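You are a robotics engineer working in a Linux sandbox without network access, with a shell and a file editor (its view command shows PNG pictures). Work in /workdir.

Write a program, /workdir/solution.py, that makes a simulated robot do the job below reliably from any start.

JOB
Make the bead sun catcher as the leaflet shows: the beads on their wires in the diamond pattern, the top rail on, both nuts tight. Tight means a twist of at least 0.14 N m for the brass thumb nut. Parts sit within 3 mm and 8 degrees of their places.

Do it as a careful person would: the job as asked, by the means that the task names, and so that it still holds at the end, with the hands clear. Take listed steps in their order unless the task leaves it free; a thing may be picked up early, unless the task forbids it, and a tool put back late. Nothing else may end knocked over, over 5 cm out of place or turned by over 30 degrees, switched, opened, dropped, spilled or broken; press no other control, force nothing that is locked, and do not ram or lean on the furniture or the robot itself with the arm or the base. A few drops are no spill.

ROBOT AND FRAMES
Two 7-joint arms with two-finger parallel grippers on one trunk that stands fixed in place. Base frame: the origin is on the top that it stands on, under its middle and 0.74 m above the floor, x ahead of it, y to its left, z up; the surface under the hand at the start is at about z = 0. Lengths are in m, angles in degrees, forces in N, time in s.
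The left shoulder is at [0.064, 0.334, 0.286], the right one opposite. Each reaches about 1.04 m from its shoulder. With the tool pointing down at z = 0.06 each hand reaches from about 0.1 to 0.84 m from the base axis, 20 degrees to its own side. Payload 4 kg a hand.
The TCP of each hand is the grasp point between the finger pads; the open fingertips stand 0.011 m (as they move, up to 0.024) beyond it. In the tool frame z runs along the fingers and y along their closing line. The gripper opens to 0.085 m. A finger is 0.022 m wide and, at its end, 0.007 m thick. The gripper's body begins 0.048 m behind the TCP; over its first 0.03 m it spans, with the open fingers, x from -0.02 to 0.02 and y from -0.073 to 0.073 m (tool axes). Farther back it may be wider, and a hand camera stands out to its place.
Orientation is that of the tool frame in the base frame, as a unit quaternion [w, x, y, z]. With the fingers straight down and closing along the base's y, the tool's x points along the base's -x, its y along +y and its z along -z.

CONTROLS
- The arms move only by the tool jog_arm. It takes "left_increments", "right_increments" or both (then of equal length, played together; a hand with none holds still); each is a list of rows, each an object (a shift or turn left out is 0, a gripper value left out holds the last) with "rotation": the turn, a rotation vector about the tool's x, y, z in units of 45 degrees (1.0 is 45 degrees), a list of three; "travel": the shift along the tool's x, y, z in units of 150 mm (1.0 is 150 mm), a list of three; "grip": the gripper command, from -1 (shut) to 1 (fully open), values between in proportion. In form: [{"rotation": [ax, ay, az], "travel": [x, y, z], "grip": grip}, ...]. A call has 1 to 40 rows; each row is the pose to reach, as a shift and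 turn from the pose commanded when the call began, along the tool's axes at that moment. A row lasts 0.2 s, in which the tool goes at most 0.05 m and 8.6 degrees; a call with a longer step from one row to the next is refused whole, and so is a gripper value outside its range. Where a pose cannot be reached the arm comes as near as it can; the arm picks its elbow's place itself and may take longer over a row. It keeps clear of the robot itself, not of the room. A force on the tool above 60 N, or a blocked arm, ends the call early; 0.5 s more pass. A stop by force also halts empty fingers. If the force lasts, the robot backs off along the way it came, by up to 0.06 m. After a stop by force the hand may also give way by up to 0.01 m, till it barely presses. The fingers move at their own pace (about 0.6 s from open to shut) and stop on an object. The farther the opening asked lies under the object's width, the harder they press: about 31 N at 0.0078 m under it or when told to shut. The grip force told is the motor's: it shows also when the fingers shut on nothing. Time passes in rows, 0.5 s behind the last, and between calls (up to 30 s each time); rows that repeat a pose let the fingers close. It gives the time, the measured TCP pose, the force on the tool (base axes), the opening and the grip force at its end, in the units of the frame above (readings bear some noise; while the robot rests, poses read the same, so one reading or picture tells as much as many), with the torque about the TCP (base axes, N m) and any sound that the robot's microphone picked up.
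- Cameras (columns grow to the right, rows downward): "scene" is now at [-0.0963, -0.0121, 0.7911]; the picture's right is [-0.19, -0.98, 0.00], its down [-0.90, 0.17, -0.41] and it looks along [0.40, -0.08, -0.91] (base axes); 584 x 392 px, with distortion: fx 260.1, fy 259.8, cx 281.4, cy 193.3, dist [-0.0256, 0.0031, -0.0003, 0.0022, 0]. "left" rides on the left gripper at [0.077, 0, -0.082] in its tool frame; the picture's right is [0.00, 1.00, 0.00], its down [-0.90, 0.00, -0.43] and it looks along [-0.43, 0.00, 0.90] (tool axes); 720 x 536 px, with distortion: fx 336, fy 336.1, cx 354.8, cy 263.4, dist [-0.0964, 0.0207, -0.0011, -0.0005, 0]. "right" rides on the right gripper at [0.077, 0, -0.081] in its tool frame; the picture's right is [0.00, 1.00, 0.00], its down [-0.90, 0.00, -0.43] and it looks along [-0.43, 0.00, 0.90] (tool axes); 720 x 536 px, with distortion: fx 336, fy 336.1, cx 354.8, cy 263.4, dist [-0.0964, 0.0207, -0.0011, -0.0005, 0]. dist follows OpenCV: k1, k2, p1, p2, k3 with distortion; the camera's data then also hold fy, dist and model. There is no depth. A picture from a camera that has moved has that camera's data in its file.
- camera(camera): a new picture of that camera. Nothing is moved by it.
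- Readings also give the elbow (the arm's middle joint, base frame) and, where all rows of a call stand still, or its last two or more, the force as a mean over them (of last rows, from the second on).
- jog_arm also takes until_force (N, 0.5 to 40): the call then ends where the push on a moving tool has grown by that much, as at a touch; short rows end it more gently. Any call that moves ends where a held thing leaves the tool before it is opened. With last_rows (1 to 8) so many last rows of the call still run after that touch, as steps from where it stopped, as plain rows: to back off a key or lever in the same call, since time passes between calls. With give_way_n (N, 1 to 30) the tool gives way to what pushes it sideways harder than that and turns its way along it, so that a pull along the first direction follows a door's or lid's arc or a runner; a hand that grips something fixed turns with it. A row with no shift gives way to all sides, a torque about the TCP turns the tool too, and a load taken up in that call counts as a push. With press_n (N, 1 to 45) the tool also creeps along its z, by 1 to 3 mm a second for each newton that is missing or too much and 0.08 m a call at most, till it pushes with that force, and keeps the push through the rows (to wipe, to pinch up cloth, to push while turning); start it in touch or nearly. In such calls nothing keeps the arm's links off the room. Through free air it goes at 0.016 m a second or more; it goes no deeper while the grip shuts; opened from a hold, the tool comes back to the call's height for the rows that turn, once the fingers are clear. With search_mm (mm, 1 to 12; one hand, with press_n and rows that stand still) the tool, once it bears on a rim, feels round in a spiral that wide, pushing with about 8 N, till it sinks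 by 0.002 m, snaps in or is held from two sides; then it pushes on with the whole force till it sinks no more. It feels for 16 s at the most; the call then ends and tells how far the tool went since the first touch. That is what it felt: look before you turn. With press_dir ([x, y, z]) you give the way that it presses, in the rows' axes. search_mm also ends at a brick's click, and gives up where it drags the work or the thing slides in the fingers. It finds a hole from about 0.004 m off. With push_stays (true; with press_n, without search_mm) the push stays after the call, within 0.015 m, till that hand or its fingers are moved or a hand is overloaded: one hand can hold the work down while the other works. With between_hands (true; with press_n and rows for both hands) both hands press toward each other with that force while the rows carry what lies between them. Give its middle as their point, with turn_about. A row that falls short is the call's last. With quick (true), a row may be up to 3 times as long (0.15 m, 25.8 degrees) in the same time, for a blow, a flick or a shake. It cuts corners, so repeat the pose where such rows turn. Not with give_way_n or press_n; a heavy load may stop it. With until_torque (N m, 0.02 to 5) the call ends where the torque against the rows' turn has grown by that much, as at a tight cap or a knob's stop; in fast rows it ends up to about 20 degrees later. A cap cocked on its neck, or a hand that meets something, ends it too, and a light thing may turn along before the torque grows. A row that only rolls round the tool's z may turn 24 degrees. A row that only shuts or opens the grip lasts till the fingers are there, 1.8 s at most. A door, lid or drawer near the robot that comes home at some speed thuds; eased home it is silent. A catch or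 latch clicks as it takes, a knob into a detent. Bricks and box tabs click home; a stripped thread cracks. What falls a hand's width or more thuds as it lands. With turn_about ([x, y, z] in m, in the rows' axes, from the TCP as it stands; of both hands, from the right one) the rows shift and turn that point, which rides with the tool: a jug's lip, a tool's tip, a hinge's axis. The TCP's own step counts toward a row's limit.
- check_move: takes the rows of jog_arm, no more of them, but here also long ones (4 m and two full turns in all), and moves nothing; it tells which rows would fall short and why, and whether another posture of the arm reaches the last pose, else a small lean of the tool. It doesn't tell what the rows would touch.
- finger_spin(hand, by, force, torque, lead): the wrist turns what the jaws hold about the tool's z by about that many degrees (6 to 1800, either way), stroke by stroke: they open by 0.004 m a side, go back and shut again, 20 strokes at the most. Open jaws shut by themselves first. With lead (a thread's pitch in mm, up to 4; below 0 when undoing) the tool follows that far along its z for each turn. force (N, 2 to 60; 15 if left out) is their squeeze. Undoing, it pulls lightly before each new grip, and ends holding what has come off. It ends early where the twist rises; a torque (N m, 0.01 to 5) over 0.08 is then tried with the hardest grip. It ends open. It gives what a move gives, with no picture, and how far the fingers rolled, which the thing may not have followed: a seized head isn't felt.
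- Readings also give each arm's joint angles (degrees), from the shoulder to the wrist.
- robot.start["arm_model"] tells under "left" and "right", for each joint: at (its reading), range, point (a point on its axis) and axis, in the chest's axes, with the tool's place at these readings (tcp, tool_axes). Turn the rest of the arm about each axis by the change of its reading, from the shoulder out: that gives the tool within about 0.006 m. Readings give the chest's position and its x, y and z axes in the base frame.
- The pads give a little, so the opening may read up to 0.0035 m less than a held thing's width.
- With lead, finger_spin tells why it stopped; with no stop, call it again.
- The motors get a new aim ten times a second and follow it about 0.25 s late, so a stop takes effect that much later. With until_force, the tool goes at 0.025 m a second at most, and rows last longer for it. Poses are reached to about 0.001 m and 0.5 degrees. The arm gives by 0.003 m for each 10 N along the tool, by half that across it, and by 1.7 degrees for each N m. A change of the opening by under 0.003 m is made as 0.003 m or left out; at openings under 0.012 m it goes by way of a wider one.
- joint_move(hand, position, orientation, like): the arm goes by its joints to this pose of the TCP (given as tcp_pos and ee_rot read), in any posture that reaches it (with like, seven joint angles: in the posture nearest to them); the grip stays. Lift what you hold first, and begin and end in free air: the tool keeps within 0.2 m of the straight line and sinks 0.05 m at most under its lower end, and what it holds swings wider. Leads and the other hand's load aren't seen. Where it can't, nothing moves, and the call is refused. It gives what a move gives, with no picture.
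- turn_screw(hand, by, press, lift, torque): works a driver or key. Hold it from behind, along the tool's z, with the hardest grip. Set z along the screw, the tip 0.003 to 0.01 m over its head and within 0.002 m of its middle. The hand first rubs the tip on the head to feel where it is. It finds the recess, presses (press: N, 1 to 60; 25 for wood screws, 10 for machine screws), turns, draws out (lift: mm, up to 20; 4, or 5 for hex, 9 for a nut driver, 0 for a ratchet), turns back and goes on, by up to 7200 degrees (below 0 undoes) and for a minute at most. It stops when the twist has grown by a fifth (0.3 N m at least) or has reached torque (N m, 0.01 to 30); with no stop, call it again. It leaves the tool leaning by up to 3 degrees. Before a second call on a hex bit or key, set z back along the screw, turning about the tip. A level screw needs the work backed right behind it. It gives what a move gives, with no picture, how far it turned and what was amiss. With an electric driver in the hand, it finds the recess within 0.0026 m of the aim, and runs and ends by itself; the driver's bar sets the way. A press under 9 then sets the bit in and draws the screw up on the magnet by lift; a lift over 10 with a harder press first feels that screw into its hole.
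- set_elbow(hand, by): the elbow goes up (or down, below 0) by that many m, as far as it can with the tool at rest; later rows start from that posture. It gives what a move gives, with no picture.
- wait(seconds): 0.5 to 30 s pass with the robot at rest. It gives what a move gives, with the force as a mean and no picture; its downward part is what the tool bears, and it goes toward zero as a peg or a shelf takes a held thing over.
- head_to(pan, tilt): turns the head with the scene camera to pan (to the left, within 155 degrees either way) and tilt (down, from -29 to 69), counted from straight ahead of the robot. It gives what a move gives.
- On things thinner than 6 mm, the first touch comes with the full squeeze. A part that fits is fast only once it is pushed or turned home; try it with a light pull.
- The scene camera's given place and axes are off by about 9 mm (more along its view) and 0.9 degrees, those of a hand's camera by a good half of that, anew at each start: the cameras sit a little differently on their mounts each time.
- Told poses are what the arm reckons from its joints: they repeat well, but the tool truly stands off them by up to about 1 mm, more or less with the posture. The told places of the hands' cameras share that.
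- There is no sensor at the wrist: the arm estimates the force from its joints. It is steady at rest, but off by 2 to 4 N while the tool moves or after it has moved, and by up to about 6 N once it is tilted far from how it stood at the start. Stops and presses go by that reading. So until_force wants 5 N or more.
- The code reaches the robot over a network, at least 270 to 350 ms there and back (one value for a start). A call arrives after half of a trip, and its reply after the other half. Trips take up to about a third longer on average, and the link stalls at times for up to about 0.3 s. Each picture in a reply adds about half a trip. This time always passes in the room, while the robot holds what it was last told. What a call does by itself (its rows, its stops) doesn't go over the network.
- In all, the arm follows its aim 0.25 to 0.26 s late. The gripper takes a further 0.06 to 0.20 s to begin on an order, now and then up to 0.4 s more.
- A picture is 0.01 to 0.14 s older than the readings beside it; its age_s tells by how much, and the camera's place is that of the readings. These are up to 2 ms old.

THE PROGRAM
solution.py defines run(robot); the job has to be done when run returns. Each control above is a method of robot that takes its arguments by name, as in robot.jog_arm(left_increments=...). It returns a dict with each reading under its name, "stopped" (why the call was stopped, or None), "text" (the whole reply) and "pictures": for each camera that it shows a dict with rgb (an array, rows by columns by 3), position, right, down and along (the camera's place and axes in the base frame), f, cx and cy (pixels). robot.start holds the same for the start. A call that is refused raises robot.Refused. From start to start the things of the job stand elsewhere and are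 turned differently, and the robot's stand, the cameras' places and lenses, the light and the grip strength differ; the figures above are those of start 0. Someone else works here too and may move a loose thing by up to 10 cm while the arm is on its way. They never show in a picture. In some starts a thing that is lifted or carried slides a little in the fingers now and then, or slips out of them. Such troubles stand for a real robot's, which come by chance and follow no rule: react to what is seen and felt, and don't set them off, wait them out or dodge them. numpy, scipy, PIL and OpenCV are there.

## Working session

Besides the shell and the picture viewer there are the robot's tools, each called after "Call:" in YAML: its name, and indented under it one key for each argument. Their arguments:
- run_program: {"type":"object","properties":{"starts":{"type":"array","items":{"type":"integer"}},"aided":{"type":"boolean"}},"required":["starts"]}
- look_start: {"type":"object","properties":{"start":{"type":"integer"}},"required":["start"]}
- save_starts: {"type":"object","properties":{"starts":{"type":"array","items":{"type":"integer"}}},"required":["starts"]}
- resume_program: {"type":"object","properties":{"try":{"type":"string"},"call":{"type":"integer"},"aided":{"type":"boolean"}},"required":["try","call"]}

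Start 0 reads:
clock: 0.0
left_tcp_pos: [0.4593, -0.0198, 0.3655]
left_ee_rot: [0.0, -0.001, 1.0, 0.0]
left_wrist_force: [0.0, 0.0, 0.0]
left_torque: [0.0, 0.0, 0.0]
left_opening: 0.0851
left_gripper_force: 0.0
left_joint angles: [42.1, 31.2, 2.0, 53.5, -1.1, 95.4, 139.5]
left_elbow: [0.2251, 0.1882, 0.6459]
right_tcp_pos: [0.4582, -0.3894, 0.3039]
right_ee_rot: [0.0, -0.002, 1.0, -0.001]
right_wrist_force: [0.0, 0.0, 0.0]
right_torque: [0.0, 0.0, 0.0]
right_opening: 0.0851
right_gripper_force: 0.1
right_joint angles: [38.7, 21.3, 66.8, 93.0, -19.9, 78.9, -149.3]
right_elbow: [0.189, -0.2381, 0.6761]
chest position: [-0.0001, 0.0001, 0.2858]
chest axes: [[1.0, 0.0004, 0.0], [-0.0004, 1.0, 0.0], [0.0, 0.0, 1.0]]
head pan, tilt: [-10.7, 65.9]
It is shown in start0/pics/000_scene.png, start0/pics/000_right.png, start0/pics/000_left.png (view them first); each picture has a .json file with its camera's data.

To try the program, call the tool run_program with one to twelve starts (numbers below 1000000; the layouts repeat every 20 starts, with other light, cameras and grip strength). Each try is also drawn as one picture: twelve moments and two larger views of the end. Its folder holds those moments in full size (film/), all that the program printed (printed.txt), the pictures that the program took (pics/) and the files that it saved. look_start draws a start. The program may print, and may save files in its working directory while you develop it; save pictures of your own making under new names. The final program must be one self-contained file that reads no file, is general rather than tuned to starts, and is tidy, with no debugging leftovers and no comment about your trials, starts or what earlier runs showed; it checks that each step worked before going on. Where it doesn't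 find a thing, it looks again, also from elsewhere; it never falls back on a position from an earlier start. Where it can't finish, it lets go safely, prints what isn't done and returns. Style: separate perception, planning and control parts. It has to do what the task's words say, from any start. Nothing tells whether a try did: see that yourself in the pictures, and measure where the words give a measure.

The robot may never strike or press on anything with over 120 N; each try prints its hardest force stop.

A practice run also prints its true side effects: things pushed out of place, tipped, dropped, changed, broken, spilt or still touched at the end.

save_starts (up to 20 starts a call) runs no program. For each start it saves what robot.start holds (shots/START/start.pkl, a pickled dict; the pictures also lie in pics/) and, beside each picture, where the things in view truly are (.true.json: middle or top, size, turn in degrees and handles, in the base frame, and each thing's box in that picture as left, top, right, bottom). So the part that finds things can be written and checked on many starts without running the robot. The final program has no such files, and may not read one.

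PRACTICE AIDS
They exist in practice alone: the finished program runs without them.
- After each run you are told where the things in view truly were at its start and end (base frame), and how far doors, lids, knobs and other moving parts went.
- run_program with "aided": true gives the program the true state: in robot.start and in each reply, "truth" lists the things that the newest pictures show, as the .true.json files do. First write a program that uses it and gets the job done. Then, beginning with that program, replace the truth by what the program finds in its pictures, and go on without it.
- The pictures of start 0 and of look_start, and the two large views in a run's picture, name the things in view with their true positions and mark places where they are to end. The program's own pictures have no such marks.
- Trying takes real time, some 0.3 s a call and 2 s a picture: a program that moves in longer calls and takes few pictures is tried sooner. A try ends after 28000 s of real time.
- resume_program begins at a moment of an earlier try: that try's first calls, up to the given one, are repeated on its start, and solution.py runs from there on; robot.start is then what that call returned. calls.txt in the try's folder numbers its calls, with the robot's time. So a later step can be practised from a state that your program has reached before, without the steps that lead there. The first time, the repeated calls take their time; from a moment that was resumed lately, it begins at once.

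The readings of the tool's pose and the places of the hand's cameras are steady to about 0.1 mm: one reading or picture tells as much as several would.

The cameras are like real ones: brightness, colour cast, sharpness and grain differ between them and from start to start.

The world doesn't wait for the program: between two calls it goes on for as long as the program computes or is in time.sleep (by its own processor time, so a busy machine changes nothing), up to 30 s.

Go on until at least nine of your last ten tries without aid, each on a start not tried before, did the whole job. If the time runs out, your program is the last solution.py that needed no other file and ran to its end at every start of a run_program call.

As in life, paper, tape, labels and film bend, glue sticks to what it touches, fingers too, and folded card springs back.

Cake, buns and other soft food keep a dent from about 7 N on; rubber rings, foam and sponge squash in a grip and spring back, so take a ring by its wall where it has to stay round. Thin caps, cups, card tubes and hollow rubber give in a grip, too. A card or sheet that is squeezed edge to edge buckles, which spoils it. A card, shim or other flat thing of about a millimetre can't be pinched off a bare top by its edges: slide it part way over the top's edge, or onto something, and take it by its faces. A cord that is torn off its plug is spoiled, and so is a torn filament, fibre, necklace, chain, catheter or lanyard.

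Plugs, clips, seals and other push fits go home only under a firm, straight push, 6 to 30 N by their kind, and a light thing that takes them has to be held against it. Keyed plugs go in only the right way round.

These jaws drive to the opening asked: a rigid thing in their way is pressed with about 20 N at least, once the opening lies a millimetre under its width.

```bash
cd /workdir; ls -laR . | head -50; cat start0/pics/*.json; nproc; free -g; python3 -V; python3 -c "import cv2, scipy, numpy; print(cv2.__version__, scipy.__version__, numpy.__version__)"
```

```text
.:
total 16
drwxr-xr-x  4 agent agent 4096 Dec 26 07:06 .
drwxr-xr-x 22 root  root  4096 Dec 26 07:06 ..
drwxr-xr-x  2 agent agent 4096 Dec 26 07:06 pics
drwxr-xr-x  3 agent agent 4096 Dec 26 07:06 start0

./pics:
total 8
drwxr-xr-x 2 agent agent 4096 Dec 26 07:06 .
drwxr-xr-x 4 agent agent 4096 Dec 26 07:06 ..

./start0:
total 12
drwxr-xr-x 3 agent agent 4096 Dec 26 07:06 .
drwxr-xr-x 4 agent agent 4096 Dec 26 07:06 ..
drwxr-xr-x 2 agent agent 4096 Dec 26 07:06 pics

./start0/pics:
total 1392
drwxr-xr-x 2 agent agent   4096 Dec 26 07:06 .
drwxr-xr-x 3 agent agent   4096 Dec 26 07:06 ..
-rw-r--r-- 1 agent agent    272 Jan  1  1970 000_left.json
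-rw-r--r-- 1 agent agent 576282 Jan  1  1970 000_left.png
-rw-r--r-- 1 agent agent    276 Jan  1  1970 000_right.json
-rw-r--r-- 1 agent agent 452016 Jan  1  1970 000_right.png
-rw-r--r-- 1 agent agent    278 Jan  1  1970 000_scene.json
-rw-r--r-- 1 agent agent 370687 Jan  1  1970 000_scene.png
{"position": [0.3819, -0.0205, 0.4473], "right": [-0.0, 1.0, 0.0017], "down": [0.903, -0.0007, 0.4295], "along": [0.4295, 0.0015, -0.903], "f": 336.0, "cx": 354.8, "cy": 263.4, "fy": 336.1, "dist": [-0.0964, 0.0207, -0.0011, -0.0005, 0], "model": "radial", "age_s": 0.045}{"position": [0.3811, -0.3907, 0.3859], "right": [-0.0031, 1.0, 0.0006], "down": [0.9024, 0.0026, 0.4308], "along": [0.4308, 0.0019, -0.9025], "f": 336.0, "cx": 354.8, "cy": 263.4, "fy": 336.1, "dist": [-0.0964, 0.0207, -0.0011, -0.0005, 0], "model": "radial", "age_s": 0.033}{"position": [-0.0963, -0.0121, 0.7911], "right": [-0.186, -0.9826, 0.0], "down": [-0.8969, 0.1698, -0.4082], "along": [0.4011, -0.0759, -0.9129], "f": 260.1, "cx": 281.4, "cy": 193.3, "fy": 259.8, "dist": [-0.0256, 0.0031, -0.0003, 0.0022, 0], "model": "radial", "age_s": 0.03}2
               total        used        free      shared  buff/cache   available
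Mem:               3           0           3           0           0           3
Swap:              0           0           0
Python 3.13.15
4.12.0 1.16.1 2.3.5
```

View /workdir/start0/pics/000_scene.png

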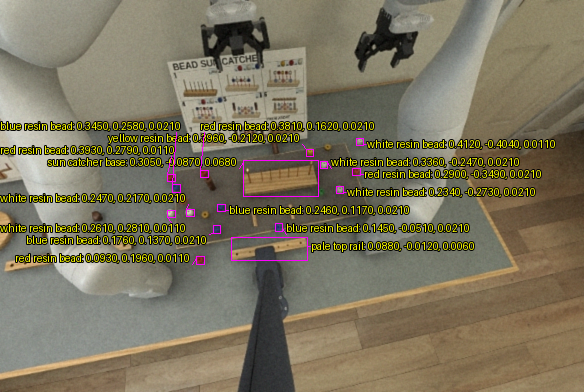

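View /workdir/start0/pics/000_left.png

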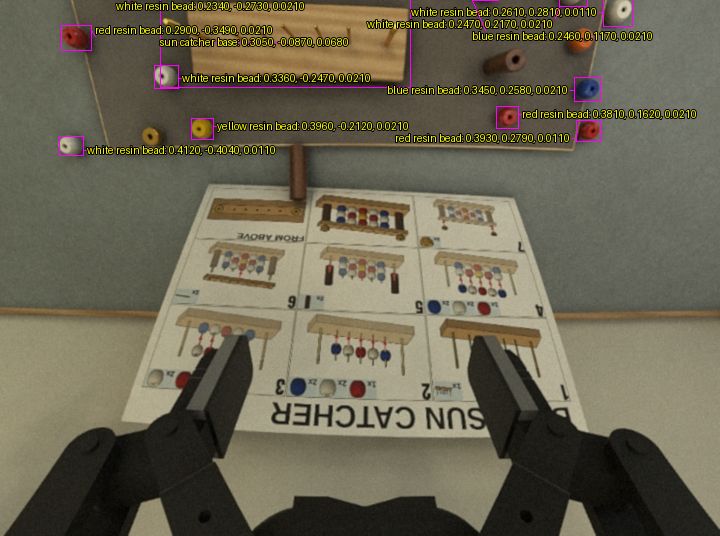

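View /workdir/start0/pics/000_right.png

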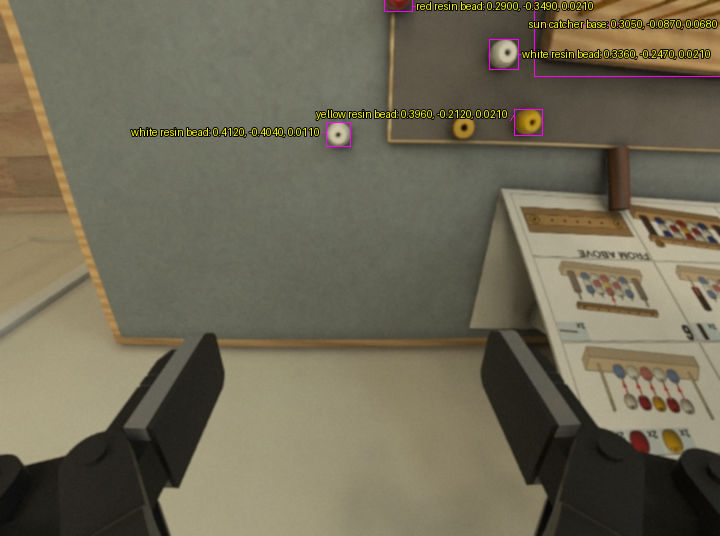

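Call:
save_starts:
  starts: [0,1,2,3,4,5,6,7,8,9,10,11,12,13,14,15,16,17,18,19]

```text
shots/0: start.pkl, pics/000_scene.true.json, pics/000_right.true.json, pics/000_left.true.json
shots/1: start.pkl, pics/000_scene.true.json, pics/000_right.true.json, pics/000_left.true.json
shots/2: start.pkl, pics/000_scene.true.json, pics/000_right.true.json, pics/000_left.true.json
shots/3: start.pkl, pics/000_scene.true.json, pics/000_right.true.json, pics/000_left.true.json
shots/4: start.pkl, pics/000_scene.true.json, pics/000_right.true.json, pics/000_left.true.json
shots/5: start.pkl, pics/000_scene.true.json, pics/000_right.true.json, pics/000_left.true.json
shots/6: start.pkl, pics/000_scene.true.json, pics/000_right.true.json, pics/000_left.true.json
shots/7: start.pkl, pics/000_scene.true.json, pics/000_right.true.json, pics/000_left.true.json
shots/8: start.pkl, pics/000_scene.true.json, pics/000_right.true.json, pics/000_left.true.json
shots/9: start.pkl, pics/000_scene.true.json, pics/000_right.true.json, pics/000_left.true.json
shots/10: start.pkl, pics/000_scene.true.json, pics/000_right.true.json, pics/000_left.true.json
shots/11: start.pkl, pics/000_scene.true.json, pics/000_right.true.json, pics/000_left.true.json
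shots/12: start.pkl, pics/000_scene.true.json, pics/000_right.true.json, pics/000_left.true.json
shots/13: start.pkl, pics/000_scene.true.json, pics/000_right.true.json, pics/000_left.true.json
shots/14: start.pkl, pics/000_scene.true.json, pics/000_right.true.json, pics/000_left.true.json
shots/15: start.pkl, pics/000_scene.true.json, pics/000_right.true.json, pics/000_left.true.json
shots/16: start.pkl, pics/000_scene.true.json, pics/000_right.true.json, pics/000_left.true.json
shots/17: start.pkl, pics/000_scene.true.json, pics/000_right.true.json, pics/000_left.true.json
shots/18: start.pkl, pics/000_scene.true.json, pics/000_right.true.json, pics/000_left.true.json
shots/19: start.pkl, pics/000_scene.true.json, pics/000_right.true.json, pics/000_left.true.json
```

```bash
cd /workdir; ls -R shots/0; cat shots/0/pics/000_scene.true.json; echo; cat shots/0/pics/000_left.true.json; echo; python3 -c "
import pickle
d=pickle.load(open('shots/0/start.pkl','rb'))
for k,v in d.items():
    if k=='pictures':
        for c,p in v.items(): print(c,{a:(b if a!='rgb' else b.shape) for a,b in p.items()})
    else: print(k,':',v)
"
```

```text
shots/0:
pics
start.pkl

shots/0/pics:
000_left.json
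000_left.png
000_left.true.json
000_right.json
000_right.png
000_right.true.json
000_scene.json
000_scene.png
000_scene.true.json
{"time_s": 0.0, "things": [{"name": "sun catcher base", "centre": [0.305, -0.087, 0.068], "size": [0.24, 0.072, 0.116], "yaw": 88.0, "tilt": 0, "foot_top_z": [0.01, 0.126], "box": [243, 160, 318, 196]}, {"name": "blue resin bead", "centre": [0.145, -0.051, 0.021], "size": [0.024, 0.024, 0.022], "yaw": 98.0, "tilt": 0, "foot_top_z": [0.01, 0.032], "box": [275, 223, 282, 231]}, {"name": "white resin bead", "centre": [0.261, 0.281, 0.011], "size": [0.024, 0.024, 0.022], "yaw": 89.0, "tilt": 0, "foot_top_z": [0.0, 0.022], "box": [167, 210, 175, 217]}, {"name": "red resin bead", "centre": [0.29, -0.349, 0.021], "size": [0.024, 0.024, 0.022], "yaw": 58.0, "tilt": 0, "foot_top_z": [0.01, 0.032], "box": [352, 168, 360, 175]}, {"name": "white resin bead", "centre": [0.247, 0.217, 0.021], "size": [0.024, 0.024, 0.022], "yaw": 135.0, "tilt": 0, "foot_top_z": [0.01, 0.032], "box": [186, 209, 194, 216]}, {"name": "blue resin bead", "centre": [0.176, 0.137, 0.021], "size": [0.024, 0.024, 0.022], "yaw": -26.0, "tilt": 0, "foot_top_z": [0.01, 0.032], "box": [213, 225, 220, 233]}, {"name": "red resin bead", "centre": [0.393, 0.279, 0.011], "size": [0.024, 0.024, 0.022], "yaw": -29.0, "tilt": 0, "foot_top_z": [0.0, 0.022], "box": [167, 174, 175, 181]}, {"name": "yellow resin bead", "centre": [0.396, -0.212, 0.021], "size": [0.024, 0.024, 0.022], "yaw": 139.0, "tilt": 0, "foot_top_z": [0.01, 0.032], "box": [306, 149, 313, 156]}, {"name": "red resin bead", "centre": [0.093, 0.196, 0.011], "size": [0.024, 0.024, 0.022], "yaw": -52.0, "tilt": 180, "foot_top_z": [0.0, 0.022], "box": [196, 256, 204, 264]}, {"name": "white resin bead", "centre": [0.336, -0.247, 0.021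], "size": [0.024, 0.024, 0.022], "yaw": 70.0, "tilt": 0, "foot_top_z": [0.01, 0.032], "box": [320, 161, 327, 168]}, {"name": "blue resin bead", "centre": [0.246, 0.117, 0.021], "size": [0.024, 0.024, 0.022], "yaw": 102.0, "tilt": 0, "foot_top_z": [0.01, 0.032], "box": [217, 204, 225, 211]}, {"name": "white resin bead", "centre": [0.234, -0.273, 0.021], "size": [0.024, 0.024, 0.022], "yaw": -11.0, "tilt": 0, "foot_top_z": [0.01, 0.032], "box": [336, 186, 343, 193]}, {"name": "red resin bead", "centre": [0.381, 0.162, 0.021], "size": [0.024, 0.024, 0.022], "yaw": 23.0, "tilt": 0, "foot_top_z": [0.01, 0.032], "box": [200, 170, 208, 177]}, {"name": "white resin bead", "centre": [0.412, -0.404, 0.011], "size": [0.024, 0.024, 0.022], "yaw": -96.0, "tilt": 180, "foot_top_z": [0.0, 0.022], "box": [356, 138, 363, 145]}, {"name": "blue resin bead", "centre": [0.345, 0.258, 0.021], "size": [0.024, 0.024, 0.022], "yaw": 105.0, "tilt": 0, "foot_top_z": [0.01, 0.032], "box": [172, 184, 180, 192]}, {"name": "pale top rail", "centre": [0.088, -0.012, 0.006], "size": [0.23, 0.028, 0.012], "yaw": 89.0, "tilt": 0, "foot_top_z": [0.0, 0.012], "box": [231, 237, 307, 260]}]}
{"time_s": 0.0, "things": [{"name": "sun catcher base", "centre": [0.305, -0.087, 0.068], "size": [0.24, 0.072, 0.116], "yaw": 88.0, "tilt": 0, "foot_top_z": [0.01, 0.126], "box": [160, -1, 410, 87]}, {"name": "blue resin bead", "centre": [0.145, -0.051, 0.021], "size": [0.024, 0.024, 0.022], "yaw": 98.0, "tilt": 0, "foot_top_z": [0.01, 0.032]}, {"name": "white resin bead", "centre": [0.261, 0.281, 0.011], "size": [0.024, 0.024, 0.022], "yaw": 89.0, "tilt": 0, "foot_top_z": [0.0, 0.022], "box": [603, -2, 632, 26]}, {"name": "red resin bead", "centre": [0.29, -0.349, 0.021], "size": [0.024, 0.024, 0.022], "yaw": 58.0, "tilt":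 0, "foot_top_z": [0.01, 0.032], "box": [61, 25, 91, 50]}, {"name": "white resin bead", "centre": [0.247, 0.217, 0.021], "size": [0.024, 0.024, 0.022], "yaw": 135.0, "tilt": 0, "foot_top_z": [0.01, 0.032], "box": [559, -20, 587, 6]}, {"name": "blue resin bead", "centre": [0.176, 0.137, 0.021], "size": [0.024, 0.024, 0.022], "yaw": -26.0, "tilt": 0, "foot_top_z": [0.01, 0.032]}, {"name": "red resin bead", "centre": [0.393, 0.279, 0.011], "size": [0.024, 0.024, 0.022], "yaw": -29.0, "tilt": 0, "foot_top_z": [0.0, 0.022], "box": [576, 120, 600, 141]}, {"name": "yellow resin bead", "centre": [0.396, -0.212, 0.021], "size": [0.024, 0.024, 0.022], "yaw": 139.0, "tilt": 0, "foot_top_z": [0.01, 0.032], "box": [191, 118, 213, 139]}, {"name": "red resin bead", "centre": [0.093, 0.196, 0.011], "size": [0.024, 0.024, 0.022], "yaw": -52.0, "tilt": 180, "foot_top_z": [0.0, 0.022]}, {"name": "white resin bead", "centre": [0.336, -0.247, 0.021], "size": [0.024, 0.024, 0.022], "yaw": 70.0, "tilt": 0, "foot_top_z": [0.01, 0.032], "box": [154, 65, 178, 88]}, {"name": "blue resin bead", "centre": [0.246, 0.117, 0.021], "size": [0.024, 0.024, 0.022], "yaw": 102.0, "tilt": 0, "foot_top_z": [0.01, 0.032], "box": [472, -25, 498, 0]}, {"name": "white resin bead", "centre": [0.234, -0.273, 0.021], "size": [0.024, 0.024, 0.022], "yaw": -11.0, "tilt": 0, "foot_top_z": [0.01, 0.032], "box": [116, -20, 140, -9]}, {"name": "red resin bead", "centre": [0.381, 0.162, 0.021], "size": [0.024, 0.024, 0.022], "yaw": 23.0, "tilt": 0, "foot_top_z": [0.01, 0.032], "box": [496, 106, 518, 128]}, {"name": "white resin bead", "centre": [0.412, -0.404, 0.011], "size": [0.024, 0.024, 0.022], "yaw": -96.0, "tilt": 180, "foot_top_z": [0.0, 0.022], "box": [59, 136, 83, 155]}, {"name": "blue resin bead", "centre": [0.345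, 0.258, 0.021], "size": [0.024, 0.024, 0.022], "yaw": 105.0, "tilt": 0, "foot_top_z": [0.01, 0.032], "box": [574, 77, 600, 101]}, {"name": "pale top rail", "centre": [0.088, -0.012, 0.006], "size": [0.23, 0.028, 0.012], "yaw": 89.0, "tilt": 0, "foot_top_z": [0.0, 0.012]}]}
stopped : None
text : clock: 0.0
left_tcp_pos: [0.4593, -0.0198, 0.3655]
left_ee_rot: [0.0, -0.001, 1.0, 0.0]
left_wrist_force: [0.0, 0.0, 0.0]
left_torque: [0.0, 0.0, 0.0]
left_opening: 0.0851
left_gripper_force: 0.0
left_joint angles: [42.1, 31.2, 2.0, 53.5, -1.1, 95.4, 139.5]
left_elbow: [0.2251, 0.1882, 0.6459]
right_tcp_pos: [0.4582, -0.3894, 0.3039]
right_ee_rot: [0.0, -0.002, 1.0, -0.001]
right_wrist_force: [0.0, 0.0, 0.0]
right_torque: [0.0, 0.0, 0.0]
right_opening: 0.0851
right_gripper_force: 0.1
right_joint angles: [38.7, 21.3, 66.8, 93.0, -19.9, 78.9, -149.3]
right_elbow: [0.189, -0.2381, 0.6761]
chest position: [-0.0001, 0.0001, 0.2858]
chest axes: [[1.0, 0.0004, 0.0], [-0.0004, 1.0, 0.0], [0.0, 0.0, 1.0]]
head pan, tilt: [-10.7, 65.9]
clock : 0.0
left_tcp_pos : [0.4593, -0.0198, 0.3655]
left_ee_rot : [0.0, -0.001, 1.0, 0.0]
left_wrist_force : [0.0, 0.0, 0.0]
left_torque : [0.0, 0.0, 0.0]
left_opening : 0.0851
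left_gripper_force : 0.0
left_joint angles : [42.1, 31.2, 2.0, 53.5, -1.1, 95.4, 139.5]
left_elbow : [0.2251, 0.1882, 0.6459]
right_tcp_pos : [0.4582, -0.3894, 0.3039]
right_ee_rot : [0.0, -0.002, 1.0, -0.001]
right_wrist_force : [0.0, 0.0, 0.0]
right_torque : [0.0, 0.0, 0.0]
right_opening : 0.0851
right_gripper_force : 0.1
right_joint angles : [38.7, 21.3, 66.8, 93.0, -19.9, 78.9, -149.3]
right_elbow : [0.189, -0.2381, 0.6761]
chest position : [-0.0001, 0.0001, 0.2858]
chest axes : [[1.0, 0.0004, 0.0], [-0.0004, 1.0, 0.0], [0.0, 0.0, 1.0]]
head pan, tilt : [-10.7, 65.9]
scene {'position': array([-0.0963, -0.0121,  0.7911]), 'right': array([-0.186 , -0.9826,  0.    ]), 'down': array([-0.8969,  0.1698, -0.4082]), 'along': array([ 0.4011, -0.0759, -0.9129]), 'f': 260.1, 'cx': 281.4, 'cy': 193.3, 'fy': 259.8, 'dist': array([-0.0256,  0.0031, -0.0003,  0.0022,  0.    ]), 'model': 'radial', 'age_s': 0.03, 'rgb': (392, 584, 3)}
right {'position': array([ 0.3811, -0.3907,  0.3859]), 'right': array([-3.1e-03,  1.0e+00,  6.0e-04]), 'down': array([0.9024, 0.0026, 0.4308]), 'along': array([ 0.4308,  0.0019, -0.9025]), 'f': 336.0, 'cx': 354.8, 'cy': 263.4, 'fy': 336.1, 'dist': array([-0.0964,  0.0207, -0.0011, -0.0005,  0.    ]), 'model': 'radial', 'age_s': 0.033, 'rgb': (536, 720, 3)}
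left {'position': array([ 0.3819, -0.0205,  0.4473]), 'right': array([-0.    ,  1.    ,  0.0017]), 'down': array([ 9.030e-01, -7.000e-04,  4.295e-01]), 'along': array([ 0.4295,  0.0015, -0.903 ]), 'f': 336.0, 'cx': 354.8, 'cy': 263.4, 'fy': 336.1, 'dist': array([-0.0964,  0.0207, -0.0011, -0.0005,  0.    ]), 'model': 'radial', 'age_s': 0.045, 'rgb': (536, 720, 3)}
arm_model : {'left': {'at': [42.06, 31.17, 2.03, 53.46, -1.05, 95.42, 139.54], 'range': [[-175.0, 175.0], [-126.0, 126.0], [-175.0, 175.0], [2.0, 145.0], [-175.0, 175.0], [-117.0, 117.0], [-175.0, 175.0]], 'point': [[0.06, 0.33, -0.1283], [0.0636, 0.334, 0.0], [0.1487, 0.2658, 0.18], [0.2254, 0.188, 0.3599], [0.3793, 0.0486, 0.3794], [0.4595, -0.02, 0.3893], [0.4593, -0.02, 0.2218]], 'axis': [[0.0, 0.0, -1.0], [0.6699, 0.7425, 0.0], [0.3843, -0.3467, 0.8556], [0.647, 0.7623, 0.0183], [0.7579, -0.6456, 0.0938], [0.6484, 0.7613, 0.0], [-0.0005, 0.0005, -1.0]], 'slides': [False, False, False, False, False, False, False], 'tcp': [0.4592, -0.0199, 0.0798], 'tool_axes': [[-1.0, -0.0006, 0.0005], [-0.0006, 1.0, 0.0005], [-0.0005, 0.0005, -1.0]]}, 'right': {'at': [38.72, 21.3, 66.77, 92.96, -19.85, 78.92, -149.31], 'range': [[-175.0, 175.0], [-126.0, 126.0], [-175.0, 175.0], [2.0, 145.0], [-175.0, 175.0], [-117.0, 117.0], [-175.0, 175.0]], 'point': [[0.06, -0.33, -0.1283], [0.0634, -0.3342, 0.0], [0.127, -0.2914, 0.196], [0.1893, -0.2382, 0.3899], [0.3682, -0.3366, 0.348], [0.4579, -0.3893, 0.3277], [0.4581, -0.3892, 0.1602]], 'axis': [[0.0, 0.0, 1.0], [-0.6255, 0.7802, 0.0], [-0.2834, -0.2272, -0.9317], [0.4212, 0.8433, -0.3338], [-0.8458, 0.4981, 0.1912], [0.5074, 0.8617, -0.0005], [-0.0006, 0.0009, 1.0]], 'slides': [False, False, False, False, False, False, False], 'tcp': [0.4582, -0.3894, 0.0182], 'tool_axes': [[-1.0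, -0.0035, -0.0006], [-0.0035, 1.0, -0.0009], [0.0006, -0.0009, -1.0]]}}
```

```bash
cd /workdir; mkdir -p v; cat > mont.py <<'E'
import sys, cv2, numpy as np
def mont(files, cols, out, scale=1.0):
    ims=[cv2.imread(f) if isinstance(f,str) else f for f in files]
    ims=[cv2.resize(i,None,fx=scale,fy=scale,interpolation=cv2.INTER_CUBIC if scale>1 else cv2.INTER_AREA) for i in ims]
    h=max(i.shape[0] for i in ims); w=max(i.shape[1] for i in ims)
    rows=(len(ims)+cols-1)//cols
    M=np.zeros((rows*h,cols*w,3),np.uint8)
    for k,i in enumerate(ims):
        M[(k//cols)*h:(k//cols)*h+i.shape[0],(k%cols)*w:(k%cols)*w+i.shape[1]]=i
    cv2.imwrite(out,M)
if __name__=='__main__':
    mont(sys.argv[4:],int(sys.argv[2]),sys.argv[1],float(sys.argv[3]))
E
python3 - <<'E'
import cv2
from mont import mont
im=cv2.imread('shots/0/pics/000_left.png')
c=im[170:450,110:600][::-1,::-1]
cv2.imwrite('v/leaf0.png',cv2.resize(c,None,fx=3,fy=3,interpolation=cv2.INTER_CUBIC))
mont([f'shots/{i}/pics/000_scene.png' for i in range(0,9)],3,'v/scenes0.png')
mont([f'shots/{i}/pics/000_scene.png' for i in range(9,20)],3,'v/scenes1.png')
E
```

```text
(no output)
```

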